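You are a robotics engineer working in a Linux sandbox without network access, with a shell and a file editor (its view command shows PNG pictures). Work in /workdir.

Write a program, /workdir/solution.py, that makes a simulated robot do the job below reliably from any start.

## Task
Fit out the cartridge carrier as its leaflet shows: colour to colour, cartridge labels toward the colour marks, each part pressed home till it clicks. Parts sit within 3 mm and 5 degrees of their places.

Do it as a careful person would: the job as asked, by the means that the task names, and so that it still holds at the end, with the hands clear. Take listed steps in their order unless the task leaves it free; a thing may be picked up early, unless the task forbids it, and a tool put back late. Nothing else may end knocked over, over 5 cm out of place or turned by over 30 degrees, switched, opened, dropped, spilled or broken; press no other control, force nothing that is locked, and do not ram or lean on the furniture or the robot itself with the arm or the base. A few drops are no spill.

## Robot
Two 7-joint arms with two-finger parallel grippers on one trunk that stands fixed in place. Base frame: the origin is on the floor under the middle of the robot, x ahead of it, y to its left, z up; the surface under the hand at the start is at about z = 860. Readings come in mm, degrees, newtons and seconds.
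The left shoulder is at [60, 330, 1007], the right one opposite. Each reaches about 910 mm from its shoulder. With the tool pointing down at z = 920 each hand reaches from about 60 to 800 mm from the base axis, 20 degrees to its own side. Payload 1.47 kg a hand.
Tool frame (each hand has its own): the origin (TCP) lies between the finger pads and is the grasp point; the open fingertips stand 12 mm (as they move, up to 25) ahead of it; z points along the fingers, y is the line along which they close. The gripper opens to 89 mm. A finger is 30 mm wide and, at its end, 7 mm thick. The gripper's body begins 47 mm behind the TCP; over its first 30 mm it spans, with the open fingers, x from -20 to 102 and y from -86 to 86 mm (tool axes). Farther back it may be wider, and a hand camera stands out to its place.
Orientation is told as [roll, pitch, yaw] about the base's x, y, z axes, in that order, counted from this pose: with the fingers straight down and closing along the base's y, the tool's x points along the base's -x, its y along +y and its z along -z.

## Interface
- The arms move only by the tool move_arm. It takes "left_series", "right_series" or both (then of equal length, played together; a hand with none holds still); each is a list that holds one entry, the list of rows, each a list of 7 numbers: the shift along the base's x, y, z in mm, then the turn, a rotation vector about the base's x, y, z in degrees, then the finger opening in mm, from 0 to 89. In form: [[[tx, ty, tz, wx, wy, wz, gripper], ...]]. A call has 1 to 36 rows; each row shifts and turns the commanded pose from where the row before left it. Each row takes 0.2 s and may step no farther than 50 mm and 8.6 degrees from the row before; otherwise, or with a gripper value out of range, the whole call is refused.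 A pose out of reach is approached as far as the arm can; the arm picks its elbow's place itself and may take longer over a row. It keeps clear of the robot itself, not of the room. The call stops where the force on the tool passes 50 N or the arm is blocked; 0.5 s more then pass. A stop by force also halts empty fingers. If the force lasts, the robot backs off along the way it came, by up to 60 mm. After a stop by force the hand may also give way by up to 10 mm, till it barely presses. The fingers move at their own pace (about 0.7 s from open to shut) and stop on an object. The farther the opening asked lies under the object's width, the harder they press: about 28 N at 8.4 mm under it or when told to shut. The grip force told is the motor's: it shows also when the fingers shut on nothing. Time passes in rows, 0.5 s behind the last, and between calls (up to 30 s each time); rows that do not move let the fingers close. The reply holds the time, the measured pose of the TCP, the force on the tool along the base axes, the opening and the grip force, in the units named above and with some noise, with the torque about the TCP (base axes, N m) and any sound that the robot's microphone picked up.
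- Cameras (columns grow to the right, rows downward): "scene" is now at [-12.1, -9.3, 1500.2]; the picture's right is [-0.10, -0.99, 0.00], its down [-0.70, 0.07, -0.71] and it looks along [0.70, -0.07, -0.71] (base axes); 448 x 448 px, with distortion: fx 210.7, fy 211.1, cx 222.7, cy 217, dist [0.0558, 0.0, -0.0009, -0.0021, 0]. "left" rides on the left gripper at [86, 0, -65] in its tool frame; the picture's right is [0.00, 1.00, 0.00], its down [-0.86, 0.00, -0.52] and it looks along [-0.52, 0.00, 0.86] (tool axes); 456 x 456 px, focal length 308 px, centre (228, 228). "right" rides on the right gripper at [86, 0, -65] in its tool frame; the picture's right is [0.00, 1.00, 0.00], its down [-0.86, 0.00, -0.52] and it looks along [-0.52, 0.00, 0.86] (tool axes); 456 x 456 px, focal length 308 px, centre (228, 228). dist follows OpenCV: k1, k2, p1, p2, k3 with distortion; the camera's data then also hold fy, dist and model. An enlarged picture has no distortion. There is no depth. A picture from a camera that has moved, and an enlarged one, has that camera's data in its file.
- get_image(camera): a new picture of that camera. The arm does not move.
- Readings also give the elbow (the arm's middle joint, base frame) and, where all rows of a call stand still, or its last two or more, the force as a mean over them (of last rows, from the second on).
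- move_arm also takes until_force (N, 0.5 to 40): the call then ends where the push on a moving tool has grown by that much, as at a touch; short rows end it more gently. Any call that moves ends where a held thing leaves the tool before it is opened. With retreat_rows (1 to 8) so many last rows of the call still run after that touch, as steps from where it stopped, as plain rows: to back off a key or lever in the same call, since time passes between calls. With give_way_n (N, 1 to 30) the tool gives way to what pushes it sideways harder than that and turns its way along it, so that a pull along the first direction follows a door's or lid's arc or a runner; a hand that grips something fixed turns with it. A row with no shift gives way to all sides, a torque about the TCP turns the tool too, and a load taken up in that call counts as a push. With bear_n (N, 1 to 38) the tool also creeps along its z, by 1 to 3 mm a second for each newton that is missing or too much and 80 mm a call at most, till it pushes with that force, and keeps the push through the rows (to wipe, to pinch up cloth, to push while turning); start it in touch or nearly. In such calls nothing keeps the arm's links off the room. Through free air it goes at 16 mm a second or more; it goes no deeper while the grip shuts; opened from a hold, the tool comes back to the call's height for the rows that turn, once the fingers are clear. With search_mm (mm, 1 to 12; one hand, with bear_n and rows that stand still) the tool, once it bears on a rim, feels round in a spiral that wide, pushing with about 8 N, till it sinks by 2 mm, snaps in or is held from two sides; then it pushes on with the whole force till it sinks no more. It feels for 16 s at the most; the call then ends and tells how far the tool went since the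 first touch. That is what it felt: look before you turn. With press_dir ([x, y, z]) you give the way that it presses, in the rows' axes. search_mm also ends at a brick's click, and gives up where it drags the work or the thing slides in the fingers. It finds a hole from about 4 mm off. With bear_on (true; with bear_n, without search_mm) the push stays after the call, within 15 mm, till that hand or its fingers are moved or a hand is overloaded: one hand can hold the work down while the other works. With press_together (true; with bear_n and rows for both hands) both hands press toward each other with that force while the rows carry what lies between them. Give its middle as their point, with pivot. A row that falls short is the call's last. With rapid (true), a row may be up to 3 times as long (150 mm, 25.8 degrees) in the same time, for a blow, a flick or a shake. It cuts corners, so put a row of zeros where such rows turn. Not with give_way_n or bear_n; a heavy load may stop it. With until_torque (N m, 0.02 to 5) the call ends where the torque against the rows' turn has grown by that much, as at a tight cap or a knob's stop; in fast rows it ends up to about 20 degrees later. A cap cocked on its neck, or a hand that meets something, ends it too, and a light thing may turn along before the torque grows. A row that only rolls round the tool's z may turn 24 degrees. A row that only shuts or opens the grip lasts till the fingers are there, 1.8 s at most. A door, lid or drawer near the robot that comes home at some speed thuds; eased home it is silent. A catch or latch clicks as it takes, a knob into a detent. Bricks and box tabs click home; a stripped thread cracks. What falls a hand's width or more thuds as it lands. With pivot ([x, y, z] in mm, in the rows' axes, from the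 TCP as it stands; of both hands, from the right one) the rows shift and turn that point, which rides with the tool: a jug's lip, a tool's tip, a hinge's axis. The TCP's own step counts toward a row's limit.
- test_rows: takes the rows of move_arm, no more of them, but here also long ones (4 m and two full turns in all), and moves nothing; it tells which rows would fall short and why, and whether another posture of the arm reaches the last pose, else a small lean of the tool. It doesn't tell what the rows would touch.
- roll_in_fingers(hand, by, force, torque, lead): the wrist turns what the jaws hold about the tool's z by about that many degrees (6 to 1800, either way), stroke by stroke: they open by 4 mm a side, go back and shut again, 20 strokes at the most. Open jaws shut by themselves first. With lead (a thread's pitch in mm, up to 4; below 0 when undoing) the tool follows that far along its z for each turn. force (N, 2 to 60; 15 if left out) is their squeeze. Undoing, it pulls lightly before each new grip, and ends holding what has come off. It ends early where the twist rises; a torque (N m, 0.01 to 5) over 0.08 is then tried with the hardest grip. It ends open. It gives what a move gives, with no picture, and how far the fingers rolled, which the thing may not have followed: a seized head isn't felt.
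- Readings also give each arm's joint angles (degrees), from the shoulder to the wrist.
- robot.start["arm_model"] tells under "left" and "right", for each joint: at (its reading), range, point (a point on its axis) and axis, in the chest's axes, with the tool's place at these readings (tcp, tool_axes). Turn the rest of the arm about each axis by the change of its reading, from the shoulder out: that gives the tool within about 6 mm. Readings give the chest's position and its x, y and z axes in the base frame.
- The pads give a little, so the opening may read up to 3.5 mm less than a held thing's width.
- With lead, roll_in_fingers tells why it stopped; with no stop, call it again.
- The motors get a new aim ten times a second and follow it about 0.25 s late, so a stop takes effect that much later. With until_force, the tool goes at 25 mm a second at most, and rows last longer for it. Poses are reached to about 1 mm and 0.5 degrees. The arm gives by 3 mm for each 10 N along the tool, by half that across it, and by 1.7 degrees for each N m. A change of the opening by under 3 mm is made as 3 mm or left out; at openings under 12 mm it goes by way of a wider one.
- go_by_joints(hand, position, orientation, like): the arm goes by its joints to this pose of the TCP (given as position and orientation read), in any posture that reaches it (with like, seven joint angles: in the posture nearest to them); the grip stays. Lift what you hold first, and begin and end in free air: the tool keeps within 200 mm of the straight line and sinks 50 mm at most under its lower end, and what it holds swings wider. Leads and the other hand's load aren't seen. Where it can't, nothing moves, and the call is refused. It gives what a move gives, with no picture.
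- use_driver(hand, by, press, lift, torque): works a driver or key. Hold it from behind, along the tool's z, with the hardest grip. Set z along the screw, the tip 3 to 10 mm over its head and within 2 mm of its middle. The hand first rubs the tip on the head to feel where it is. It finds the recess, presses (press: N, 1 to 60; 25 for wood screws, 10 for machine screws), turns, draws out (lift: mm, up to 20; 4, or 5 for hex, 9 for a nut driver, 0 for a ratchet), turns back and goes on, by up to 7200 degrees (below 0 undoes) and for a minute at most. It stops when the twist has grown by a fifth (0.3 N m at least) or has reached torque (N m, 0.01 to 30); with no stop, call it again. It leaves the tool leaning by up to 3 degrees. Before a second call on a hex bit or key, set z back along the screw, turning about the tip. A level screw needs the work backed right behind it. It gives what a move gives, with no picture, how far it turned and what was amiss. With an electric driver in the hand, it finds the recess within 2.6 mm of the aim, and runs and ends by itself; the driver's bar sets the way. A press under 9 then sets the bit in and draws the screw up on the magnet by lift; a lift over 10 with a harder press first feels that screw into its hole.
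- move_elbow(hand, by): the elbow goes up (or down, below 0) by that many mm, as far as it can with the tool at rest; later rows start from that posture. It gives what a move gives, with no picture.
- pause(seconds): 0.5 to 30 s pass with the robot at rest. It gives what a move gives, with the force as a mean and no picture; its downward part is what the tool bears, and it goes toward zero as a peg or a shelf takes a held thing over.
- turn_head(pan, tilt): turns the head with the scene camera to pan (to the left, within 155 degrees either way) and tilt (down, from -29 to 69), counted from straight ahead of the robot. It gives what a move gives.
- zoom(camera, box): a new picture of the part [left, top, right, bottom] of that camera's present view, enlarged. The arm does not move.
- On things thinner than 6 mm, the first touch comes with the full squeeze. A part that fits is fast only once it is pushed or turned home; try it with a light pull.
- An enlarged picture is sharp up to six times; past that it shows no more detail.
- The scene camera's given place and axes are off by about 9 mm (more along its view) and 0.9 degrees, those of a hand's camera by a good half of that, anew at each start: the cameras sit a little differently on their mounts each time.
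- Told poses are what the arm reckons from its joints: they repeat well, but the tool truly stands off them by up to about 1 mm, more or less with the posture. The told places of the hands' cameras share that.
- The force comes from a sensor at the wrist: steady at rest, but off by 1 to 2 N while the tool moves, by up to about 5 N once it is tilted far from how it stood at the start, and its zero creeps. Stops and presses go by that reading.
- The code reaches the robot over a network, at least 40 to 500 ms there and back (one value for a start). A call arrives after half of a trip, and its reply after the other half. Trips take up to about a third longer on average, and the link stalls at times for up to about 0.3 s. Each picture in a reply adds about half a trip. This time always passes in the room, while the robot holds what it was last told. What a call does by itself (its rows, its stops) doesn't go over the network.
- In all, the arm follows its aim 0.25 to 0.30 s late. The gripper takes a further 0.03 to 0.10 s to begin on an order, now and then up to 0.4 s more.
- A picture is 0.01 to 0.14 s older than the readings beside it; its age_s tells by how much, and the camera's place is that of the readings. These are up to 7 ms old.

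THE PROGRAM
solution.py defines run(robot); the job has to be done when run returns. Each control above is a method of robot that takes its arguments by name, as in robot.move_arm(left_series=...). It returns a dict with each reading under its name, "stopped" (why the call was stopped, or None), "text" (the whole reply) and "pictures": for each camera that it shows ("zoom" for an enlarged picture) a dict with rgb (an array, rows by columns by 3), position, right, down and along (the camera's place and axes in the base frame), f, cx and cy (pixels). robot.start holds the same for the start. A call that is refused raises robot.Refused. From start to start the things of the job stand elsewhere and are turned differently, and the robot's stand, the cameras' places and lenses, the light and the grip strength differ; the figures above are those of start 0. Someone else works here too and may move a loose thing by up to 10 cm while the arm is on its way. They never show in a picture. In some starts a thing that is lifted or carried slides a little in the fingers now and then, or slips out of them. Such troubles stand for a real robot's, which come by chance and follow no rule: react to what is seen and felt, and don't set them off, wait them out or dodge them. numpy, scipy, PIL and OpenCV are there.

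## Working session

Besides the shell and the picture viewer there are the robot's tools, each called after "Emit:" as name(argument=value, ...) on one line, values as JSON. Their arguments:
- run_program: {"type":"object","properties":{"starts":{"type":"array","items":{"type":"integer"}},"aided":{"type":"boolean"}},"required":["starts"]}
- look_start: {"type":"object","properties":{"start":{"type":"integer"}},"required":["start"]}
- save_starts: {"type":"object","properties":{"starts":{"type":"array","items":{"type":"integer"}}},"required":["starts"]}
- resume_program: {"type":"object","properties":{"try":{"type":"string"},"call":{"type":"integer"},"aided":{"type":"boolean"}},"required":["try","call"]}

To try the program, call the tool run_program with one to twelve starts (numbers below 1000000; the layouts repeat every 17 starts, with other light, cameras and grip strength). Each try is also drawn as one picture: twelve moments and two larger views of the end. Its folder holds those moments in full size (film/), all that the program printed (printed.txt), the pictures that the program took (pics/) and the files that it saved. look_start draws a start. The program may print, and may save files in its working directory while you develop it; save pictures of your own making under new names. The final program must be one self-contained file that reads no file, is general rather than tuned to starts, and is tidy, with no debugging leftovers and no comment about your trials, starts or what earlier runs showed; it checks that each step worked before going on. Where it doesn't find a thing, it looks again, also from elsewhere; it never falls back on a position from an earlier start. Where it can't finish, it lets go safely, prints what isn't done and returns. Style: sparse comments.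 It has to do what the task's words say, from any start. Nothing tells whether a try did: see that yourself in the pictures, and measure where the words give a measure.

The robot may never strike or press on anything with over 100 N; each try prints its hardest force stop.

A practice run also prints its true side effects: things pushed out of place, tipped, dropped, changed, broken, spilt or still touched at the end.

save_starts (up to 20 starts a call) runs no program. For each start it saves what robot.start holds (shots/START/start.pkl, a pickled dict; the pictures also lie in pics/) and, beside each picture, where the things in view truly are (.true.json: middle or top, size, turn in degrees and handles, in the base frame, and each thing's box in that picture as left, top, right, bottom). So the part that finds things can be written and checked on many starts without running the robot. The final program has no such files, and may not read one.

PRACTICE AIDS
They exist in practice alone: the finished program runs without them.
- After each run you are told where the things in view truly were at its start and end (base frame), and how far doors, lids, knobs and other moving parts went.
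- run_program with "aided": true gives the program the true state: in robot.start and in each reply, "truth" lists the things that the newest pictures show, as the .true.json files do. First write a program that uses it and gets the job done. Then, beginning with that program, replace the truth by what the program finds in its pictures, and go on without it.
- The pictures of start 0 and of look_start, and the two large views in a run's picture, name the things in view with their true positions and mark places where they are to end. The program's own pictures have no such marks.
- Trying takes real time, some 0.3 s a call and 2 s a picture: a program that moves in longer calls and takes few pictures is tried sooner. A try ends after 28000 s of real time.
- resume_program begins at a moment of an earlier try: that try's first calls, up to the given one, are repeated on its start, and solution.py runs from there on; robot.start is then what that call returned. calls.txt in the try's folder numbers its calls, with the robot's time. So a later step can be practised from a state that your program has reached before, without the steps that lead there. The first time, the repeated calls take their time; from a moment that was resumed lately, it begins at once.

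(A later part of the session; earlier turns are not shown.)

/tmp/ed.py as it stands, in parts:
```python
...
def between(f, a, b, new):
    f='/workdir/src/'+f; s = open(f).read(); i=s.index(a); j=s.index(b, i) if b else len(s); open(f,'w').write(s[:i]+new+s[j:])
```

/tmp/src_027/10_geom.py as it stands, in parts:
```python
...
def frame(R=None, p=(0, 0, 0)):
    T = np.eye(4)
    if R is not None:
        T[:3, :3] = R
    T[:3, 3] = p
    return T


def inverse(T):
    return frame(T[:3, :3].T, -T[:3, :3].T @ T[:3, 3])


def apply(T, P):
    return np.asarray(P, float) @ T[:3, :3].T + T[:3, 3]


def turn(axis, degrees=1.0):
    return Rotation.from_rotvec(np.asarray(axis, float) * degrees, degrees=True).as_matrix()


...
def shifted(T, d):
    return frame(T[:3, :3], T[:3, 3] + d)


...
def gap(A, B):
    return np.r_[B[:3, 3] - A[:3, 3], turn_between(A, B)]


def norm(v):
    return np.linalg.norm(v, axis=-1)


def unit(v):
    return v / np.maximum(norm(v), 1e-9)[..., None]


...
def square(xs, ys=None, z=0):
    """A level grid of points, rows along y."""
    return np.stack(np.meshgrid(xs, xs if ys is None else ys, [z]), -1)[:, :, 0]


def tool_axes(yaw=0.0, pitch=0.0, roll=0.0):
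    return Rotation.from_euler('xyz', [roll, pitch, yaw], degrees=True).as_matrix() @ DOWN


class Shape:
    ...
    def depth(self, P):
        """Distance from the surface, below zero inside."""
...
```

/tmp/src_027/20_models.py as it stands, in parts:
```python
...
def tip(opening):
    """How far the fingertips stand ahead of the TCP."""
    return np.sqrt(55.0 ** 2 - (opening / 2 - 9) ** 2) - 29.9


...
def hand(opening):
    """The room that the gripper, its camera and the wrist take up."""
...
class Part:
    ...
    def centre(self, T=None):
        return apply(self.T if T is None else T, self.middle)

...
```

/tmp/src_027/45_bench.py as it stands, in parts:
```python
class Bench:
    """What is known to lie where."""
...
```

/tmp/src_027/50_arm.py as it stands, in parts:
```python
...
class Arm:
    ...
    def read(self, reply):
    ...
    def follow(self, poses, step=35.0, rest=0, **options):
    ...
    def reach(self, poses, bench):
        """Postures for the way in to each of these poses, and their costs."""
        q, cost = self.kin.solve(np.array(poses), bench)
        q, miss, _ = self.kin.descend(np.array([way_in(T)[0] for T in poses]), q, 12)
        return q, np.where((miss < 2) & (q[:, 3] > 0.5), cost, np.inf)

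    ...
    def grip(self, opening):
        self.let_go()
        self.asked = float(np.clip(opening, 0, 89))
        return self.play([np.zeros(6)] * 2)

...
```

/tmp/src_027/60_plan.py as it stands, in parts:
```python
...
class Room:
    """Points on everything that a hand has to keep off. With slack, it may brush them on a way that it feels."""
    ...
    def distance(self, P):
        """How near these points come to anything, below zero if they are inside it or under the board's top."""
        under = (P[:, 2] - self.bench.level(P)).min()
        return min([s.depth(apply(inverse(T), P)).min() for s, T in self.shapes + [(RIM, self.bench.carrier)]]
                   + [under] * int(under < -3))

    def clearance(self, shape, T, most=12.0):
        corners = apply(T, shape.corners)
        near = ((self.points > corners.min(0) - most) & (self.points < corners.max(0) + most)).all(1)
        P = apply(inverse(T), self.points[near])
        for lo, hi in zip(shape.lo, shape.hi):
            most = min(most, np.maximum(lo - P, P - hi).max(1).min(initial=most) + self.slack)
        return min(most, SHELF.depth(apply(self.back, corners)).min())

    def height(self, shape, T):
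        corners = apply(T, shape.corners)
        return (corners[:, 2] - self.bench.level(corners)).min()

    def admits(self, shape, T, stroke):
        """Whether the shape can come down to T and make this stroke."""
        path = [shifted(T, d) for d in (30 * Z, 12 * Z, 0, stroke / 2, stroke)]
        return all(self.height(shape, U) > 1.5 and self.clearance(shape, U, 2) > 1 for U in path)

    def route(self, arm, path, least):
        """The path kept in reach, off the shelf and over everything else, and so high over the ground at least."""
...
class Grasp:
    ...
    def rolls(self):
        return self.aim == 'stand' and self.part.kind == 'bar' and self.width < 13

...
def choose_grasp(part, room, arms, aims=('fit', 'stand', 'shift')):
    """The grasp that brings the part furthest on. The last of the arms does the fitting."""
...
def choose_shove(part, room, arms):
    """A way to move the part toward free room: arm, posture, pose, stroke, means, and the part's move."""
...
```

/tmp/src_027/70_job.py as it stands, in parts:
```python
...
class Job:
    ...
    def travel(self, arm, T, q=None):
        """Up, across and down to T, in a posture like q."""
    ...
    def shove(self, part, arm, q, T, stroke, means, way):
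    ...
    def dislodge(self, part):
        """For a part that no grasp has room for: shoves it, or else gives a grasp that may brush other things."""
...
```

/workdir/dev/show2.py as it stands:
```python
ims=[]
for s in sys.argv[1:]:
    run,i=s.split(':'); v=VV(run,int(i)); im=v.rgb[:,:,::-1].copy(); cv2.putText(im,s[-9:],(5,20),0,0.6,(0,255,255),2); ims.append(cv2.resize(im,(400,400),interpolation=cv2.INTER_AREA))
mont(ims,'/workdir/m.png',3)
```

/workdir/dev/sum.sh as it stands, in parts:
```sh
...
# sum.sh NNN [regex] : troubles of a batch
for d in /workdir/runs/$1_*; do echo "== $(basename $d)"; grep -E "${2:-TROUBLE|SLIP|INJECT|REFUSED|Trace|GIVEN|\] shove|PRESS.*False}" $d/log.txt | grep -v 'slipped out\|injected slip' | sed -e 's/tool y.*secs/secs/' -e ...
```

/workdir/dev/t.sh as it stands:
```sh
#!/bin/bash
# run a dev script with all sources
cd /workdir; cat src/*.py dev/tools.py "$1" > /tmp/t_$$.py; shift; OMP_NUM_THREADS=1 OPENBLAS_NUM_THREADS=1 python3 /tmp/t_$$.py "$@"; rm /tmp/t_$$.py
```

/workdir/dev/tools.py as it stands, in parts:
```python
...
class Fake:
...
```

Emit:
run_program(starts=[78,79,80,81,82,83], aided=true)

```text
start 78: the program ran to its end; ended at 2745 s after 1091 calls; force stops 0; side effects: none; picture: runs/027_start78/film.png
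truly, at the start (base frame, mm): print head middle [689.0, 92.0, 868.0], turned 93.0 degrees; strip sensor middle [508.0, -63.0, 874.0], turned -163.0 degrees; black cartridge middle [575.0, 150.0, 879.0], turned -107.0 degrees; grey cartridge middle [474.0, -175.0, 875.0], turned 50.0 degrees; blue cartridge middle [474.0, 163.0, 875.0], turned 178.0 degrees; pink cartridge middle [640.0, 167.0, 875.0], turned -166.0 degrees; yellow cartridge middle [551.0, 61.0, 875.0], turned 98.0 degrees; black tube connector middle [457.0, -99.0, 872.0], turned -62.0 degrees; grey tube connector middle [498.0, -314.0, 872.0], turned -176.0 degrees; blue tube connector middle [512.0, -274.0, 872.0], turned -166.0 degrees; pink tube connector middle [681.0, -83.0, 866.0], turned -161.0 degrees; yellow tube connector middle [549.0, -259.0, 872.0], turned -159.0 degrees; clamp bar middle [495.0, 45.0, 872.0], turned -84.0 degrees; carrier body middle [571.0, -65.0, 903.0], turned -90.0 degrees; green job board middle [546.0, -50.0, 867.0], turned -90.0 degrees
truly, at the end (base frame, mm): print head middle [566.0, -49.0, 878.0], turned 90.0 degrees; strip sensor middle [567.0, -141.0, 882.0], turned -90.0 degrees; black cartridge middle [566.0, -7.0, 913.0], turned -90.0 degrees; grey cartridge middle [566.0, -32.0, 913.0], turned -90.0 degrees; blue cartridge middle [567.0, -53.0, 913.0], turned -90.0 degrees; pink cartridge middle [567.0, -74.0, 913.0], turned -90.0 degrees; yellow cartridge middle [567.0, -95.0, 913.0], turned -90.0 degrees; black tube connector middle [579.0, -7.0, 943.0], turned -165.0 degrees; pink tube connector middle [580.0, -74.0, 943.0], turned 92.0 degrees; clamp bar middle [554.0, -50.0, 937.0], turned 90.0 degrees; teal t-shirt middle [558.0, 380.0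, 882.0], its own corners (two of the hem, then the upper outer ends) [[507.0, 357.0, 863.0], [562.0, 386.0, 862.0], [590.0, 318.0, 861.0], [514.0, 495.0, 861.0]], the middle of its top edge [603.0, 415.0, 862.0], 22% lying open; folded teal t-shirt middle [561.0, -494.0, 891.0], turned -89.0 degrees; folded teal t-shirt middle [571.0, -490.0, 870.0], turned -91.0 degrees
seated 13 calls 1091 sim 2744.5 real 1982

start 79: the program ran to its end; ended at 2746 s after 1115 calls; force stops 0; side effects: none; picture: runs/027_start79/film.png
truly, at the start (base frame, mm): print head middle [639.0, -216.0, 874.0], turned -11.0 degrees; strip sensor middle [443.0, -223.0, 874.0], turned -144.0 degrees; black cartridge middle [611.0, 151.0, 879.0], turned -81.0 degrees; grey cartridge middle [500.0, -61.0, 875.0], turned -166.0 degrees; blue cartridge middle [461.0, 208.0, 875.0], turned 22.0 degrees; pink cartridge middle [574.0, 213.0, 875.0], turned 152.0 degrees; yellow cartridge middle [516.0, 113.0, 875.0], turned 66.0 degrees; black tube connector middle [585.0, -193.0, 872.0], turned -131.0 degrees; grey tube connector middle [504.0, -104.0, 872.0], turned 174.0 degrees; blue tube connector middle [463.0, -291.0, 872.0], turned 157.0 degrees; pink tube connector middle [406.0, -308.0, 866.0], turned -53.0 degrees; yellow tube connector middle [408.0, -159.0, 866.0], turned 167.0 degrees; clamp bar middle [459.0, -41.0, 872.0], turned -90.0 degrees; green job board middle [546.0, -50.0, 867.0], turned -90.0 degrees; carrier body middle [571.0, -65.0, 903.0], turned -90.0 degrees; teal t-shirt middle [558.0, 380.0, 882.0], its own corners (two of the hem, then the upper outer ends) [[507.0, 357.0, 863.0], [562.0, 386.0, 862.0], [590.0, 318.0, 861.0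], [514.0, 495.0, 861.0]], the middle of its top edge [603.0, 415.0, 862.0], 22% lying open
truly, at the end (base frame, mm): print head middle [566.0, -49.0, 878.0], turned -90.0 degrees; strip sensor middle [566.0, -141.0, 882.0], turned -90.0 degrees; black cartridge middle [566.0, -7.0, 913.0], turned -90.0 degrees; grey cartridge middle [566.0, -32.0, 913.0], turned -90.0 degrees; blue cartridge middle [566.0, -53.0, 913.0], turned -90.0 degrees; pink cartridge middle [566.0, -74.0, 913.0], turned -90.0 degrees; yellow cartridge middle [566.0, -95.0, 913.0], turned -90.0 degrees; black tube connector middle [579.0, -7.0, 943.0], turned -157.0 degrees; grey tube connector middle [579.0, -32.0, 943.0], turned -94.0 degrees; blue tube connector middle [579.0, -53.0, 943.0], turned -126.0 degrees; pink tube connector middle [579.0, -74.0, 943.0], turned 14.0 degrees; yellow tube connector middle [579.0, -95.0, 943.0], turned 130.0 degrees; clamp bar middle [554.0, -49.0, 937.0], turned 90.0 degrees; teal t-shirt middle [558.0, 380.0, 882.0], its own corners (two of the hem, then the upper outer ends) [[507.0, 357.0, 863.0], [562.0, 386.0, 862.0], [590.0, 318.0, 861.0], [514.0, 495.0, 861.0]], the middle of its top edge [603.0, 415.0, 862.0], 22% lying open; folded teal t-shirt middle [561.0, -494.0, 891.0], turned -89.0 degrees; folded teal t-shirt middle [571.0, -490.0, 870.0], turned -91.0 degrees
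seated 13 calls 1115 sim 2745.8 real 2188

start 80: the program ran to its end; ended at 3151 s after 1195 calls; force stops 0; side effects: none; picture: runs/027_start80/film.png
truly, at the start (base frame, mm): print head middle [585.0, -246.0, 874.0], turned -73.0 degrees; strip sensor middle [623.0, -336.0, 874.0], turned 91.0 degrees; black cartridge middle [562.0, 220.0, 879.0], turned -102.0 degrees; grey cartridge middle [544.0, 165.0, 875.0], turned -139.0 degrees; blue cartridge middle [491.0, 147.0, 875.0], turned -54.0 degrees; pink cartridge middle [573.0, 88.0, 875.0], turned -99.0 degrees; yellow cartridge middle [641.0, 80.0, 875.0], turned -167.0 degrees; black tube connector middle [684.0, -188.0, 866.0], turned -156.0 degrees; grey tube connector middle [633.0, -206.0, 872.0], turned 97.0 degrees; blue tube connector middle [440.0, -80.0, 872.0], turned 35.0 degrees; pink tube connector middle [521.0, -249.0, 872.0], turned -18.0 degrees; yellow tube connector middle [439.0, 52.0, 872.0], turned -92.0 degrees; clamp bar middle [514.0, -82.0, 872.0], turned -91.0 degrees; green job board middle [546.0, -50.0, 867.0], turned -90.0 degrees; carrier body middle [571.0, -65.0, 903.0], turned -90.0 degrees
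truly, at the end (base frame, mm): strip sensor middle [567.0, -141.0, 882.0], turned -90.0 degrees; black cartridge middle [567.0, -7.0, 913.0], turned -90.0 degrees; grey cartridge middle [567.0, -32.0, 913.0], turned -90.0 degrees; blue cartridge middle [567.0, -53.0, 913.0], turned -90.0 degrees; pink cartridge middle [567.0, -74.0, 913.0], turned -90.0 degrees; yellow cartridge middle [567.0, -95.0, 913.0], turned -90.0 degrees; clamp bar middle [555.0, -49.0, 937.0], turned -90.0 degrees; teal t-shirt middle [558.0, 380.0, 882.0], its own corners (two of the hem, then the upper outer ends) [[507.0, 357.0, 863.0], [562.0, 386.0, 862.0], [590.0, 318.0, 861.0], [514.0, 495.0, 861.0]], the middle of its top edge [603.0, 415.0, 862.0], 22% lying open; folded teal t-shirt middle [561.0, -494.0, 891.0], turned -89.0 degrees; folded teal t-shirt middle [571.0, -490.0, 870.0], turned -91.0 degrees
given up pink connector there is no way to take it
seated 12 calls 1195 sim 3151.3 real 2515

start 81: the program ran to its end; ended at 2459 s after 979 calls; force stops 0; side effects: none; picture: runs/027_start81/film.png
truly, at the start (base frame, mm): print head middle [474.0, -287.0, 874.0], turned -24.0 degrees; strip sensor middle [646.0, -122.0, 874.0], turned 140.0 degrees; black cartridge middle [643.0, -17.0, 892.0], turned -27.0 degrees; grey cartridge middle [472.0, -170.0, 875.0], turned -89.0 degrees; blue cartridge middle [487.0, 91.0, 875.0], turned 55.0 degrees; pink cartridge middle [538.0, 237.0, 875.0], turned -72.0 degrees; yellow cartridge middle [579.0, 144.0, 875.0], turned -17.0 degrees; black tube connector middle [682.0, -320.0, 866.0], turned 151.0 degrees; grey tube connector middle [544.0, -233.0, 872.0], turned -53.0 degrees; blue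 tube connector middle [402.0, -215.0, 866.0], turned -81.0 degrees; pink tube connector middle [501.0, -124.0, 872.0], turned -164.0 degrees; yellow tube connector middle [402.0, -108.0, 866.0], turned 179.0 degrees; clamp bar middle [468.0, -50.0, 872.0], turned -90.0 degrees; green job board middle [546.0, -50.0, 867.0], turned -90.0 degrees; carrier body middle [571.0, -65.0, 903.0], turned -90.0 degrees; teal t-shirt middle [558.0, 380.0, 882.0], its own corners (two of the hem, then the upper outer ends) [[507.0, 357.0, 863.0], [562.0, 386.0, 862.0], [590.0, 318.0, 861.0], [514.0, 495.0, 861.0]], the middle of its top edge [603.0, 415.0, 862.0], 22% lying open
truly, at the end (base frame, mm): strip sensor middle [566.0, -141.0, 882.0], turned -90.0 degrees; black cartridge middle [567.0, -7.0, 913.0], turned -90.0 degrees; grey cartridge middle [566.0, -32.0, 913.0], turned -90.0 degrees; blue cartridge middle [566.0, -53.0, 913.0], turned -90.0 degrees; pink cartridge middle [566.0, -74.0, 913.0], turned -90.0 degrees; yellow cartridge middle [566.0, -95.0, 913.0], turned -90.0 degrees; grey tube connector middle [580.0, -32.0, 944.0], turned -76.0 degrees; pink tube connector middle [579.0, -74.0, 943.0], turned -126.0 degrees; yellow tube connector middle [579.0, -95.0, 943.0], turned 88.0 degrees; clamp bar middle [554.0, -49.0, 937.0], turned 90.0 degrees; teal t-shirt middle [558.0, 380.0, 882.0], its own corners (two of the hem, then the upper outer ends) [[507.0, 357.0, 863.0], [562.0, 386.0, 862.0], [590.0, 318.0, 861.0], [514.0, 495.0, 861.0]], the middle of its top edge [603.0, 415.0, 862.0], 22% lying open; folded teal t-shirt middle [561.0, -495.0, 891.0], turned -89.0 degrees; folded teal t-shirt middle [571.0, -491.0, 870.0], turned -91.0 degrees
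seated 13 calls 979 sim 2459.0 real 1865

start 82: the program ran to its end; ended at 2552 s after 1096 calls; force stops 0; side effects: none; picture: runs/027_start82/film.png
truly, at the start (base frame, mm): print head middle [692.0, -269.0, 874.0], turned -56.0 degrees; strip sensor middle [500.0, -286.0, 874.0], turned -169.0 degrees; black cartridge middle [553.0, -150.0, 879.0], turned 1.0 degrees; grey cartridge middle [505.0, 63.0, 875.0], turned -3.0 degrees; blue cartridge middle [509.0, 135.0, 875.0], turned 46.0 degrees; pink cartridge middle [578.0, 15.0, 875.0], turned -45.0 degrees; yellow cartridge middle [531.0, -70.0, 875.0], turned -101.0 degrees; black tube connector middle [707.0, -79.0, 873.0], turned 154.0 degrees; grey tube connector middle [458.0, -243.0, 866.0], turned -150.0 degrees; blue tube connector middle [641.0, -319.0, 872.0], turned -8.0 degrees; pink tube connector middle [457.0, -180.0, 866.0], turned 171.0 degrees; yellow tube connector middle [705.0, -359.0, 872.0], turned -50.0 degrees; clamp bar middle [640.0, 103.0, 872.0], turned 3.0 degrees
truly, at the end (base frame, mm): black cartridge middle [616.0, -57.0, 913.0], turned -89.0 degrees; grey cartridge middle [616.0, -82.0, 913.0], turned -90.0 degrees; blue cartridge middle [617.0, -103.0, 913.0], turned -90.0 degrees; pink cartridge middle [617.0, -124.0, 913.0], turned -90.0 degrees; yellow cartridge middle [617.0, -145.0, 913.0], turned -90.0 degrees; clamp bar middle [604.0, -99.0, 937.0], turned -90.0 degrees; teal t-shirt middle [608.0, 330.0, 882.0], its own corners (two of the hem, then the upper outer ends) [[557.0, 307.0, 863.0], [612.0, 336.0, 862.0], [640.0, 268.0, 861.0], [564.0, 445.0, 861.0]], the middle of its top edge [653.0, 365.0, 862.0], 22%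 lying open; folded teal t-shirt middle [611.0, -544.0, 891.0], turned -89.0 degrees; folded teal t-shirt middle [621.0, -540.0, 870.0], turned -91.0 degrees
seated 13 calls 1096 sim 2552.3 real 1973

start 83: the program ran to its end; ended at 2922 s after 1102 calls; force stops 0; side effects: none; picture: runs/027_start83/film.png
truly, at the start (base frame, mm): print head middle [493.0, -323.0, 874.0], turned -105.0 degrees; strip sensor middle [690.0, -100.0, 868.0], turned -136.0 degrees; black cartridge middle [575.0, 140.0, 879.0], turned -50.0 degrees; grey cartridge middle [460.0, 98.0, 875.0], turned -100.0 degrees; blue cartridge middle [505.0, 166.0, 875.0], turned -105.0 degrees; pink cartridge middle [601.0, 210.0, 892.0], turned -95.0 degrees; yellow cartridge middle [601.0, 90.0, 892.0], turned -90.0 degrees; black tube connector middle [453.0, -315.0, 872.0], turned -54.0 degrees; blue tube connector middle [572.0, -336.0, 872.0], turned -164.0 degrees; yellow tube connector middle [501.0, 9.0, 872.0], turned 136.0 degrees; clamp bar middle [471.0, -116.0, 872.0], turned -65.0 degrees; teal t-shirt middle [558.0, 380.0, 882.0], its own corners (two of the hem, then the upper outer ends) [[507.0, 357.0, 863.0], [562.0, 386.0, 862.0], [590.0, 318.0, 861.0], [514.0, 495.0, 861.0]], the middle of its top edge [603.0, 415.0, 862.0], 22% lying open; folded teal t-shirt middle [561.0, -494.0, 891.0], turned -89.0 degrees; carrier body middle [571.0, -65.0, 903.0], turned -90.0 degrees; green job board middle [546.0, -50.0, 867.0], turned -90.0 degrees; folded teal t-shirt middle [571.0, -490.0, 870.0], turned -91.0 degrees
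truly, at the end (base frame, mm): strip sensor middle [567.0, -141.0, 882.0], turned 90.0 degrees; black cartridge middle [567.0, -7.0, 913.0], turned -90.0 degrees; grey cartridge middle [567.0, -32.0, 913.0], turned -90.0 degrees; blue cartridge middle [567.0, -53.0, 913.0], turned -90.0 degrees; pink cartridge middle [567.0, -74.0, 913.0], turned -90.0 degrees; yellow cartridge middle [567.0, -95.0, 913.0], turned -90.0 degrees; clamp bar middle [555.0, -49.0, 937.0], turned 90.0 degrees; teal t-shirt middle [558.0, 380.0, 882.0], its own corners (two of the hem, then the upper outer ends) [[507.0, 357.0, 863.0], [562.0, 386.0, 862.0], [590.0, 318.0, 861.0], [514.0, 495.0, 861.0]], the middle of its top edge [603.0, 415.0, 862.0], 22% lying open; folded teal t-shirt middle [561.0, -494.0, 891.0], turned -89.0 degrees; folded teal t-shirt middle [571.0, -490.0, 870.0], turned -91.0 degrees
given up pink connector there is no way to take it
seated 12 calls 1102 sim 2921.8 real 2305
```

```bash
cd /workdir; for r in 78 79 80 81 82 83; do echo "== $r: inj $(grep -c INJECT runs/027_start$r/log.txt) slips $(grep -c SLIP runs/027_start$r/log.txt) shoves $(grep -c '\] shove' runs/027_start$r/log.txt)"; grep -E "INJECT|SLIP" runs/027_start$r/log.txt | sed -E 's/tool y.*//; s/^\[([0-9]+) [0-9]+\] */\1 /' | cut -c1-70 | tr '\n' '|'; echo; done; for r in 80 83; do echo == $r; awk '/INJECT pink conn|SLIP pink conn/{f=1} /GIVEN UP/{f=0} f' runs/027_start$r/log.txt | grep -E "inspect|\] pick|TROUBLE|SLIP|\] shove|INJ" | cut -c1-150 | head -14; done
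```

```text
== 78: inj 6 slips 0 shoves 1
260 INJECT grey cartridge [-31.1  31.5 106.8]|369 INJECT blue cartridge [ -5.1  10.8 107.8]|544 INJECT yellow cartridge [-38.2 -30.9 106.4]|725 INJECT grey connector [ 28.2  31.4 106.3]|838 INJECT blue connector [ 28.9  10.8 115.1]|963 INJECT pink connector [ 47.5 -10.  113.9]|
== 79: inj 9 slips 0 shoves 1
64 INJECT amber head [-32.5  15.5  60.6]|138 INJECT orange sensor [-10.1 -99.5  44. ]|321 INJECT blue cartridge [-71.6  10.2 102.5]|413 INJECT pink cartridge [ -4.4 -10.2 109. ]|560 INJECT black connector [48.7 57.4 98.2]|670 INJECT grey connector [  8.1  31.8 106.8]|843 INJECT pink connector [70.2 -9.9 86.7]|949 INJECT yellow connector [  8.1 -30.6 113.7]|1080 INJECT white bar [-23.   14.8 111.6]|
== 80: inj 5 slips 2 shoves 1
214 SLIP grey cartridge stand part at [344.7  39.2 916.6] |237 INJECT grey cartridge [-22.3  31.5 105.1]|324 INJECT blue cartridge [-27.7  11.4 110.2]|553 SLIP black connector stand part at [ 555.4 -309.4  913. ] |592 INJECT black connector [69.1 56.6 89.3]|866 INJECT pink connector [ 46.9 -10.1 113.7]|1035 INJECT white bar [-35.1  15.2  99.6]|
== 81: inj 5 slips 0 shoves 2
195 INJECT grey cartridge [-42.2  31.1 103.5]|284 INJECT blue cartridge [ -5.3  12.1 107.7]|451 INJECT yellow cartridge [-25.2 -31.1 110.5]|623 INJECT grey connector [70.4 31.  86.5]|864 INJECT yellow connector [ 42.7 -31.  114.9]|
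== 82: inj 7 slips 0 shoves 1
152 INJECT black cartridge [-14.1  57.  113.1]|304 INJECT grey cartridge [-28.9  31.1 108.5]|394 INJECT blue cartridge [-21.4  11.6 107.7]|630 INJECT black connector [59.5 56.6 90.6]|719 INJECT grey connector [ 29.1  31.9 106.8]|809 INJECT blue connector [ 28.8  11.5 115.8]|994 INJECT yellow connector [ 27.7 -30.4 114.3]|
== 83: inj 8 slips 0 shoves 1
64 INJECT amber head [-57.7  14.6  60. ]|151 INJECT orange sensor [ -4.9 -76.7  93. ]|371 INJECT grey cartridge [-53.6  31.7 102.7]|464 INJECT blue cartridge [-75.5  11.9 104.1]|559 INJECT yellow cartridge [-76.7 -31.1 112.4]|730 INJECT grey connector [ 25.2  31.9 107.3]|839 INJECT blue connector [ 49.4  11.5 114.3]|1048 INJECT white bar [-54.4  14.7  98.4]|
== 80
[866 2131]   INJECT pink connector [ 46.9 -10.1 113.7]
[866 2131] TROUBLE in travel injected slip
[878 2160]   inspect pink connector True pic 194 [617.8 -91.1 872.6] [-0.6, -0.8, -0.1] true-est [ 0.2  0.1 -0.6] tilt 94/93
[878 2160] TROUBLE in advance there is no way to take it
[883 2194]   inspect pink connector True pic 196 [617.3 -91.2 872.6] [-0.6, -0.8, -0.1] true-est [ 0.7  0.2 -0.6] tilt 94/93
[883 2194] TROUBLE in advance there is no way to take it
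[888 2229]   inspect pink connector True pic 198 [617.6 -90.8 872.6] [-0.6, -0.8, -0.1] true-est [ 0.4 -0.2 -0.6] tilt 94/93
[888 2229] TROUBLE in advance there is no way to take it
[893 2265]   inspect pink connector True pic 200 [617.7 -91.1 872.6] [-0.6, -0.8, -0.1] true-est [ 0.3  0.1 -0.6] tilt 94/93
[893 2265] TROUBLE in advance there is no way to take it
[898 2302]   inspect pink connector True pic 202 [617.2 -91.1 872.6] [-0.6, -0.8, -0.1] true-est [ 0.8  0.1 -0.6] tilt 94/93
[898 2302] TROUBLE in advance there is no way to take it
[903 2335]   inspect pink connector True pic 204 [617.8 -91.3 872.6] [-0.6, -0.8, -0.1] true-est [ 0.2  0.3 -0.6] tilt 94/93
[903 2335] TROUBLE in advance there is no way to take it
== 83
```

```bash
cd /workdir && grep -B14 -m1 "no way to take" runs/027_start83/log.txt | cut -c1-170; grep -E "inspect pink conn" runs/027_start83/log.txt | cut -c1-150 | head -5; N=$(grep -B3 -m1 "no way to take" runs/027_start83/log.txt | grep -o "pic [0-9]*" | tail -1 | cut -c5-); dev/t.sh dev/show2.py 027_start80:193 027_start80:194 027_start83:$((N-1)) 027_start83:$N
```

```text
[911 2257]    move r {'bear_n': 23, 'press_dir': [0, 0, -1], 'give_way_n': 2} [579.5 -56.  957.4] F [-1.1 -0.1 22.7] w 13.0 g 27.3 | 
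[912 2258]    move r {'until_force': 1} [579.3 -56.3 957.8] F [-1.  -0.2  2.5] w 13.0 g 27.6 | stopped in row 3 (right hand): the force on the tool changed by as much as 
[912 2258]   PRESS blue connector True off goal [-0.6  1.  -1.4  1.8 -1.2  0.3]
[913 2260]    move r {} [580.1 -56.  957.1] F [-0.6  0.5  1. ] w 17.3 g 0.0 | 
[914 2261]    move r {} [579.8 -56.  989.4] F [-0.4  0.6  0.8] w 17.3 g 0.0 | 
[914 2261] locate pink connector
[917 2266]    pic 200 r
[917 2266]   recognise -> (1.11, T[616.3 -46.8 873.2] z[0.47, -0.88, -0.03])
[919 2271]    pic 201 r
[919 2271]   recognise -> (1.23, T[616.1 -46.6 872.7] z[0.47, -0.88, -0.03])
[919 2271]   inspect pink connector True pic 201 [622.  -57.6 873. ] [0.5, -0.9, -0.1] true-est [ 0.   0.6 -1. ] tilt 94/93
[919 2271]   blocker pink connector -> None
[919 2271]   choose_shove pink connector -> None
[919 2271]   choose_shove pink connector -> None
[919 2271] TROUBLE in advance there is no way to take it
[919 2271]   inspect pink connector True pic 201 [622.  -57.6 873. ] [0.5, -0.9, -0.1] true-est [ 0.   0.6 -1. ] tilt 94/93
[924 2300]   inspect pink connector True pic 203 [622.2 -57.8 873. ] [0.5, -0.9, -0.1] true-est [-0.2  0.8 -1. ] tilt 94/93
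[929 2329]   inspect pink connector True pic 205 [622.1 -57.5 873. ] [0.5, -0.9, -0.1] true-est [-0.1  0.5 -1. ] tilt 94/93
[934 2359]   inspect pink connector True pic 207 [622.2 -57.8 873. ] [0.5, -0.9, -0.1] true-est [-0.2  0.8 -1. ] tilt 94/93
[939 2391]   inspect pink connector True pic 209 [622.3 -57.6 873. ] [0.5, -0.9, -0.1] true-est [-0.3  0.6 -1. ] tilt 94/93Traceback (most recent call last):
  File "/tmp/t_10334.py", line 1985, in <module>
    run,i=s.split(':'); v=VV(run,int(i)); im=v.rgb[:,:,::-1].copy(); cv2.putText(im,s[-9:],(5,20),0,0.6,(0,255,255),2); ims.append(cv2.resize(im,(400,400),interpolation=cv2.INTER_AREA))
                          ~~^^^^^^^^^^^^
  File "/tmp/t_10334.py", line 1978, in VV
    p=load(f'/workdir/runs/{run}/v{i:03d}.pkl'); v=View(p,p['hand'],p['mount'],p['width']); v.p=p; return v
  File "/tmp/t_10334.py", line 1957, in load
    def load(f): return pickle.load(open(f,'rb'))
                                    ~~~~^^^^^^^^
FileNotFoundError: [Errno 2] No such file or directory: '/workdir/runs/027_start83/v-01.pkl'
```

View /workdir/m.png

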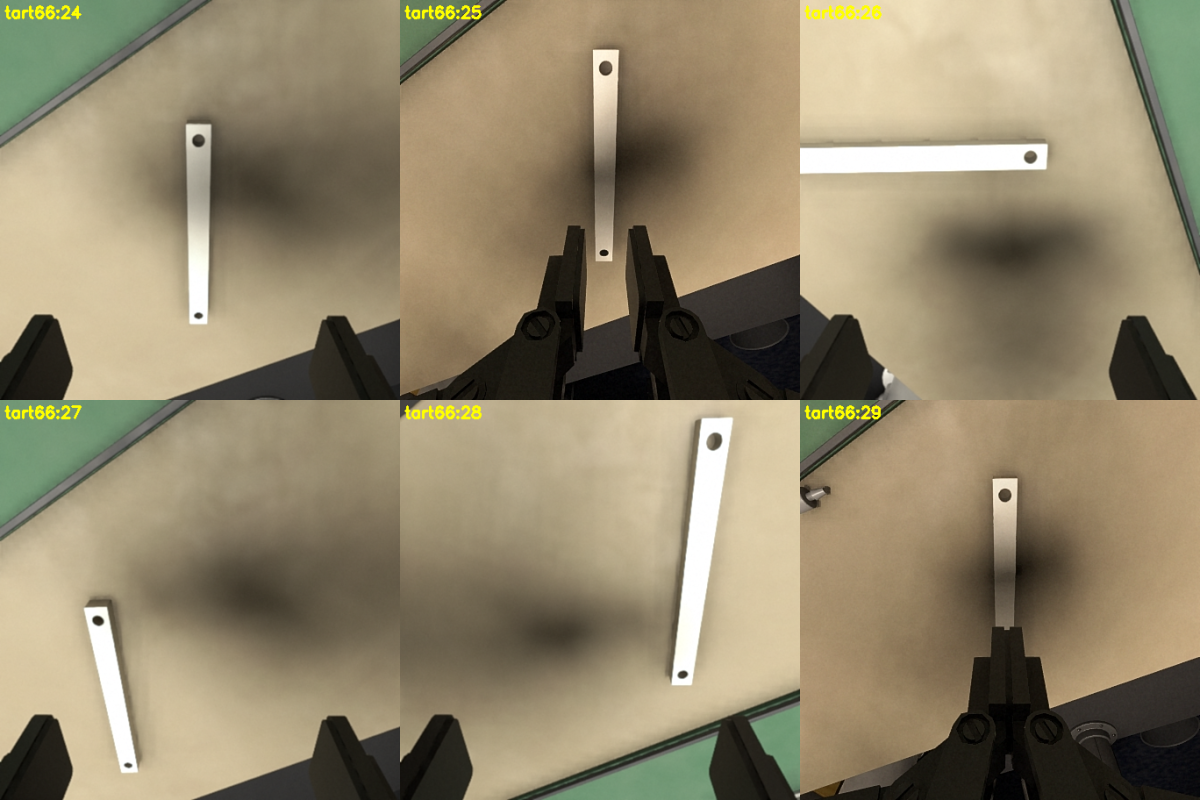

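```bash
cd /workdir && grep -E "pink conn" runs/027_start83/log.txt | head -4 | cut -c1-150; grep -A12 "INJECT blue conn" runs/027_start83/log.txt | grep -E "search|inspect" | cut -c1-150; dev/t.sh dev/show2.py 027_start80:193 027_start80:194 027_start83:200 027_start83:201
```

```text
[49 138]   search Finder pink connector 0.82 [635 -50 872]
[914 2261] locate pink connector
[919 2271]   inspect pink connector True pic 201 [622.  -57.6 873. ] [0.5, -0.9, -0.1] true-est [ 0.   0.6 -1. ] tilt 94/93
[919 2271]   blocker pink connector -> None
[847 2100]   search Finder blue connector 0.89 [655 -80 871]
```

View /workdir/m.png

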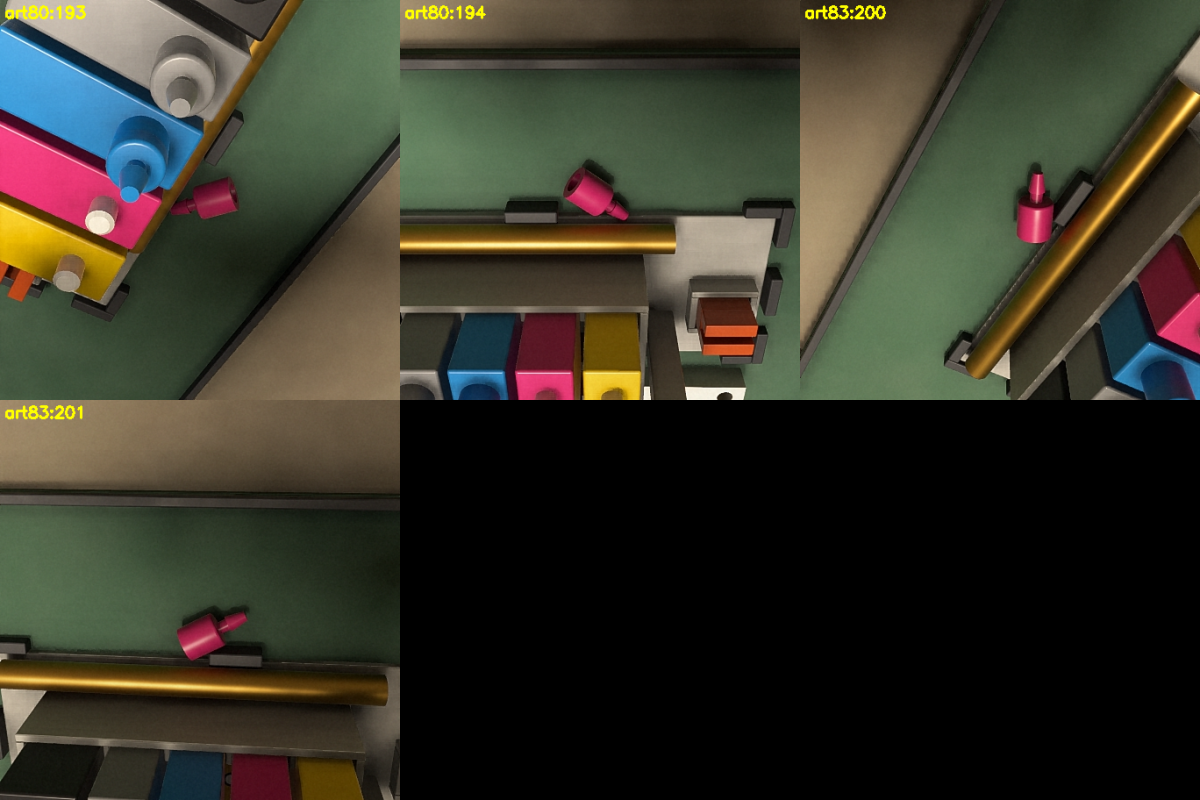

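```bash
cd /workdir && grep -hE -A14 "\] shove" runs/027_*/log.txt | grep -E "\] shove|inspect" | sed -E 's/\[[ -.0-9]+\] T/T/; s/true-est.*//' | cut -c1-165
cat > dev/nook.py <<'E'
half=int(sys.argv[1]); rng=np.random.default_rng(3); arms=[Arm(Fake(0),h) for h in ('left','right')]; res=[]
for k in range(int(sys.argv[2])):
    b=Bench(frame(None,[(571,-65,866),(621,-115,866)][k//2%2])); i=7+k%5
    for p in b.parts[:i]: p.seated=True
    part=b.parts[i]; room=Room(b,part); side=rng.choice([1,1,-1]); y=rng.uniform(-70,90); stand=rng.random()<0.15
    R=turn(Z,rng.uniform(0,360))@(np.eye(3) if stand else turn(X,94)); gapmm=rng.choice([0.3,0.3,3])
    for x in np.arange(70,30,-0.5):
        T=frame(R,[side*x,y,0]-R@part.middle); T[2,3]-=apply(T,part.shape.corners)[:,2].min(); T=b.carrier@T
        if room.distance(apply(T,part.shape.skin))<gapmm: break
        part.T=T
    if k%2!=half: continue
    out=[]; start=np.int32(part.centre(inverse(b.carrier)@part.T)); t0=time.time()
    for step in range(4):
        g=r=None
        for slack in (0,1.2):
            room=Room(b,part,slack=slack); g=choose_grasp(part,room,arms,*[['shift']]*(slack>0))
            if g: break
            r=choose_shove(part,room,arms)
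            if r: break
        if g: out.append('G'+'~'*(slack>0)); break
        if not r: out.append('NOWAY'); break
        out.append(r[-2].__name__[:4]+'~'*(slack>0)); part.was.append(part.centre()); part.sent.append(part.centre()+r[-1]); part.T=shifted(part.T,r[-1])
    res.append(out[-1][0]=='G')
    if out!=['G']: print(k,start[:2],np.round(R[:2,2],1),*out,end=' | ',flush=True)
print(sum(res),'of',len(res))
E
(timeout 570 dev/t.sh dev/nook.py 0 40 > /tmp/a.txt 2>&1 & timeout 570 dev/t.sh dev/nook.py 1 40 > /tmp/b.txt 2>&1; wait; cat /tmp/a.txt /tmp/b.txt)
```

```text
[900 2300] shove pink connector right T[678.2 -91.9 898.6] z[0.0, 0.0, -1.0] [23.7 14.8  0. ] rolling [11.9  7.4 -0. ]
[911 2344]   inspect pink connector True pic 199 [691.4 -75.  867.3] [-0.6, 0.8, -0.1] 
[800 1944] shove pink connector right T[ 414.8 -305.9  898.1] z[0.0, 0.0, -1.0] [-24.7  13.2   0. ] rolling [-12.3   6.6  -0. ]
[811 1977]   inspect pink connector True pic 184 [ 392.9 -301.8  866.9] [-0.5, -0.9, -0.1] 
[514 1282] shove black connector right T[ 683.5 -197.6  897.8] z[0.0, 0.0, -1.0] [18.2 21.2  0. ] rolling [ 9.1 10.6 -0. ]
[525 1324]   inspect black connector True pic 121 [ 692.3 -177.4  866.5] [-0.8, 0.6, -0.1] 
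[516 1292] shove black connector right T[ 682.2 -351.2  890.9] z[0.0, 0.0, -1.0] [ 0. 20.  0.] pushing [ 0. 20.  0.]
[527 1335]   inspect black connector True pic 120 [ 681.7 -302.8  866.5] [0.0, 1.0, -0.1] 
[688 1731] shove blue connector left T[ 410.8 -217.8  897.7] z[0.0, 0.0, -1.0] [-15.8  23.1   0. ] rolling [-7.9 11.6 -0. ]
[700 1777]   inspect blue connector True pic 155 [ 393.3 -204.   866.5] [-0.8, -0.6, -0.1] 
[885 2103] shove pink connector left T[ 465.8 -177.6  898.4] z[0.0, 0.0, -1.0] [-23.3  15.6   0. ] rolling [-11.6   7.8  -0. ]
[897 2148]   inspect pink connector True pic 203 [ 444.7 -171.4  867.2] [-0.5, -0.8, -0.1] 
[688 1722] shove grey connector left T[419.9  38.8 898.2] z[0.0, 0.0, -1.0] [-27.7   4.4   0. ] rolling [-13.8   2.2  -0. ]
[700 1765]   inspect grey connector True pic 155 [397.1  35.4 867. ] [-0.1, -1.0, -0.1] 
0 [-46 -32] [-0.5  0.9] G~ | 20 [ 47 -22] [-0.8 -0.6] NOWAY | 22 [-50 -61] [0.7 0.7] roll G | 24 [ 50 -38] [ 0.7 -0.7] NOWAY | 28 [ 55 -14] [ 0.6 -0.8] push~ push~ NOWAY | 32 [46 21] [-0.7  0.7] NOWAY | 34 [ 45 -55] [-0.1  1. ] NOWAY | 38 [-48  -3] [-0.7 -0.7] push~ push~ push push~ | 14 of 20
1 [57  0] [ 0.8 -0.5] NOWAY | 3 [42 23] [-0.3 -1. ] NOWAY | 7 [49 43] [ 0.5 -0.8] NOWAY | 11 [-42  51] [ 0.6 -0.8] NOWAY | 13 [ 53 -23] [1.  0.2] NOWAY | 15 [-46  49] [-0.4  0.9] NOWAY | 19 [ 47 -39] [-0.8 -0.6] NOWAY | 21 [45 43] [-0.3  1. ] NOWAY | 23 [43 37] [-0.1  1. ] NOWAY | 25 [-43  15] [0.6 0.8] NOWAY | 27 [-42  -9] [0.6 0.8] NOWAY | 33 [ 48 -53] [0.6 0.8] NOWAY | 35 [50 36] [ 0.9 -0.3] push~ push~ NOWAY | 37 [ 43 -33] [-0.4 -0.9] NOWAY | 6 of 20
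```

```bash
cd /workdir && python3 - <<'E'
exec(open('/tmp/ed.py').read())
f='60_plan.py'
between(f,"def pushing(",None,'''# Means of shoving a part a certain way with the tool in the axes R. Each gives poses, with stroke and opening.

def pushing(part, R, way):
    """The shut fingers come from behind, as low as they can."""
    skin, middle = apply(part.T, part.shape.skin), part.centre()
    highest = middle[2] + 1.5 if part.kind == 'connector' else skin[:, 2].max() - 1.5
    for z in np.arange(skin[:, 2].min() + 2.5, highest, 1.5 if part.small else 4):
        for aside in (0, 9, -9):
            T = frame(R, np.r_[middle[:2], z] - tip(0) * R[:, 2] + aside * unit(np.cross(Z, way)))
            while hand(0).depth(apply(inverse(T), skin)).min() < 2.5:
                T = shifted(T, -1.5 * unit(way))
            yield T, way, 0


def pinching(part, R, way):
    """The jaws close on the part however it lies, and draw it along the ground."""
    skin, middle = apply(part.T, part.shape.skin), part.centre()
    opening = round(2 * np.abs((skin - middle) @ R[:, 1]).max()) + 6
    for ahead in (0, 4, 7, 10, 13) if abs(unit(way) @ R[:, 0]) > 0.85 and opening < 89 else ():
        z = max(skin[:, 2].min() + 2.2, skin[:, 2].max() - 18) + 15 * abs(R[2, 0]) + (opening / 2 + 9) * abs(R[2, 1])
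        yield frame(R, np.r_[middle[:2], z] + ahead * unit(way) - tip(13) * R[:, 2]), way, opening


def rolling(part, R, way):
    """The shut fingertips rest on a lying connector, and go twice as far as it rolls."""
    along = way - (way @ R[:, 2]) * R[:, 2]
    for ahead in (-norm(along) / 2, 13 - norm(along)) if abs(unit(way) @ R[:, 0]) > 0.85 else ():
        yield frame(R, apply(part.T, 6.5 * Z) + ahead * unit(along) - (6.5 + tip(0)) * R[:, 2]), way + along, 0


def dragging(part, R, way):
    """The shut fingertips rest on the part's top and take it along."""
    skin = apply(part.T, part.shape.skin)
    top = skin[skin[:, 2] > skin[:, 2].max() - 1].mean(0)
    for offset in sorted(square([0, 11, -11], [0, 5, -5]).reshape(-1, 3), key=norm):
        yield frame(R, top + R @ (offset - tip(0) * Z)), way, 0


def choose_shove(part, room, arms):
    """A way to move the part toward free room: arm, posture, pose, stroke, opening, means, and the part's move."""
    skin, options = apply(part.T, part.shape.skin), []
    ways = turn(Z, np.arange(0, 360, 30)[:, None]) @ room.bench.carrier[:3, 0]
    reaches = [(pushing, 20 if part.small else 28), (pinching, 32)] + [(dragging, 13)] * bool(room.slack)
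    moves = [(means, far * way) for means, far in reaches for way in ways]
    if part.kind == 'connector' and abs(part.T[2, 2]) < 0.3:
        moves += [(rolling, far * unit(np.cross(Z, part.T[:3, 2]))) for far in (14, -14, 8, -8, 5, -5)]
    # A part that cannot slide anywhere may still tip.
    share = (skin[:, 2:] - skin[:, 2].min()) / np.ptp(skin[:, 2]) if room.slack else 1
    leans = [0 * Z, -14 * Y] + [14 * Y, 14 * X, -14 * X] * bool(room.slack)
    for means, way in moves:
        gaps = [room.distance(skin + s * way * share) for s in (0, 0.15, 0.3, 0.6, 0.9)]
        if min(gaps) <= min(gaps[0], 3) - 0.5 - room.slack:
            continue
        angle = np.degrees(np.arctan2(way[1], way[0]))
        axes = [turn(lean) @ tool_axes(angle + yaw) for lean in leans for yaw in range(0, 360, 90)]
        plans = [next((plan for plan in means(part, R, way) if room.admits(*plan)), None) for R in axes]
        plans, goal = [plan for plan in plans if plan], part.centre() + way
        price = 8 * (means is not rolling) + 8 * (means is dragging)
        price -= (min(gaps[-1], 20) + min(room.distance(goal[None] + 20 * Z), 20)) / 2
        price += sum(15 * (norm(goal - p) < 3) for p in part.sent)
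        price += sum(15 * (norm(goal - p) < 0.9 * norm(way)) for p in part.was)
        for arm in arms if plans else ():
            q, cost = arm.reach([T for T, _, _ in plans], room.bench)
            cost += [price + T[2, 3] / 2 + 10 * norm(T[:2, 2]) for T, _, _ in plans]
            options += [(c, arm, posture, *plan, means, way) for c, posture, plan in zip(cost, q, plans)]
    best = min(options, key=first, default=[np.inf])
    return best[1:] if np.isfinite(best[0]) else None
''')
between(f,"    def admits(","    def route(",'''    def admits(self, T, stroke, opening):
        """Whether the hand can come down to T with this opening, close, and make this stroke."""
        path = [(opening, 0), (opening, 12 * Z), (opening, 30 * Z), (opening, stroke / 2), (opening, stroke)]
        path += [(width, 0) for width in range(13, opening, 8)]
        return all(self.height(hand(w), shifted(T, d)) > 1.5 and self.clearance(hand(w), shifted(T, d), 2) > 1
                   for w, d in path)

''')
f='70_job.py'
between(f,"    def shove(self","    def dislodge(",'''    def shove(self, part, arm, q, T, stroke, opening, means, way):
        part.was.append(part.centre())
        part.sent.append(part.centre() + way)
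        self.travel(arm, shifted(T, 50 * Z), q)
        arm.grip(opening)
        on_top = means in (rolling, dragging)
        touched = arm.follow([shifted(T, 6 * Z)], step=5, until_force=4)['stopped']
        touched = touched or arm.follow([shifted(T, -2 * on_top * Z)], step=1, until_force=3)['stopped']
        if arm.T[2, 3] < T[2, 3] + 2:
            if means is rolling:
                arm.follow([shifted(arm.T, stroke)], step=1.5, bear_n=3)
            else:
                ease = (-Z if on_top else Z) * bool(touched)
                arm.follow([shifted(arm.T, ease)])
                arm.grip(0)
                arm.follow([shifted(arm.T, stroke)], step=2.5, until_force=8)
                arm.grip(opening)
            part.T = shifted(part.T, 0.9 * way * norm(gap(T, arm.T)[:2]) / norm(stroke))
        arm.follow([shifted(arm.T, 3 * Z - way / 10 * (means is pushing)), shifted(arm.T, 50 * Z)], step=10)

''')
E
(timeout 570 dev/t.sh dev/nook.py 0 40 > /tmp/a.txt 2>&1 & timeout 570 dev/t.sh dev/nook.py 1 40 > /tmp/b.txt 2>&1; wait; cat /tmp/a.txt; echo; cat /tmp/b.txt)
```

```text
0 [-46 -32] [-0.5  0.9] pinc G | 20 [ 47 -22] [-0.8 -0.6] pinc G | 22 [-50 -61] [0.7 0.7] pinc G | 24 [ 50 -38] [ 0.7 -0.7] push roll~ G | 28 [ 55 -14] [ 0.6 -0.8] roll roll roll push | 32 [46 21] [-0.7  0.7] pinc~ G | 34 [ 45 -55] [-0.1  1. ] roll G | 38 [-48  -3] [-0.7 -0.7] pinc G | 19 of 20

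1 [57  0] [ 0.8 -0.5] push push G | 3 [42 23] [-0.3 -1. ] roll~ roll roll G | 7 [49 43] [ 0.5 -0.8] roll~ roll roll G | 11 [-42  51] [ 0.6 -0.8] pinc G | 13 [ 53 -23] [1.  0.2] push G | 15 [-46  49] [-0.4  0.9] pinc G | 19 [ 47 -39] [-0.8 -0.6] roll G | 21 [45 43] [-0.3  1. ] roll roll G | 23 [43 37] [-0.1  1. ] roll~ G | 25 [-43  15] [0.6 0.8] pinc G | 27 [-42  -9] [0.6 0.8] pinc G | 33 [ 48 -53] [0.6 0.8] pinc roll G | 35 [50 36] [ 0.9 -0.3] push pinc G | 37 [ 43 -33] [-0.4 -0.9] roll~ roll G | 20 of 20
```

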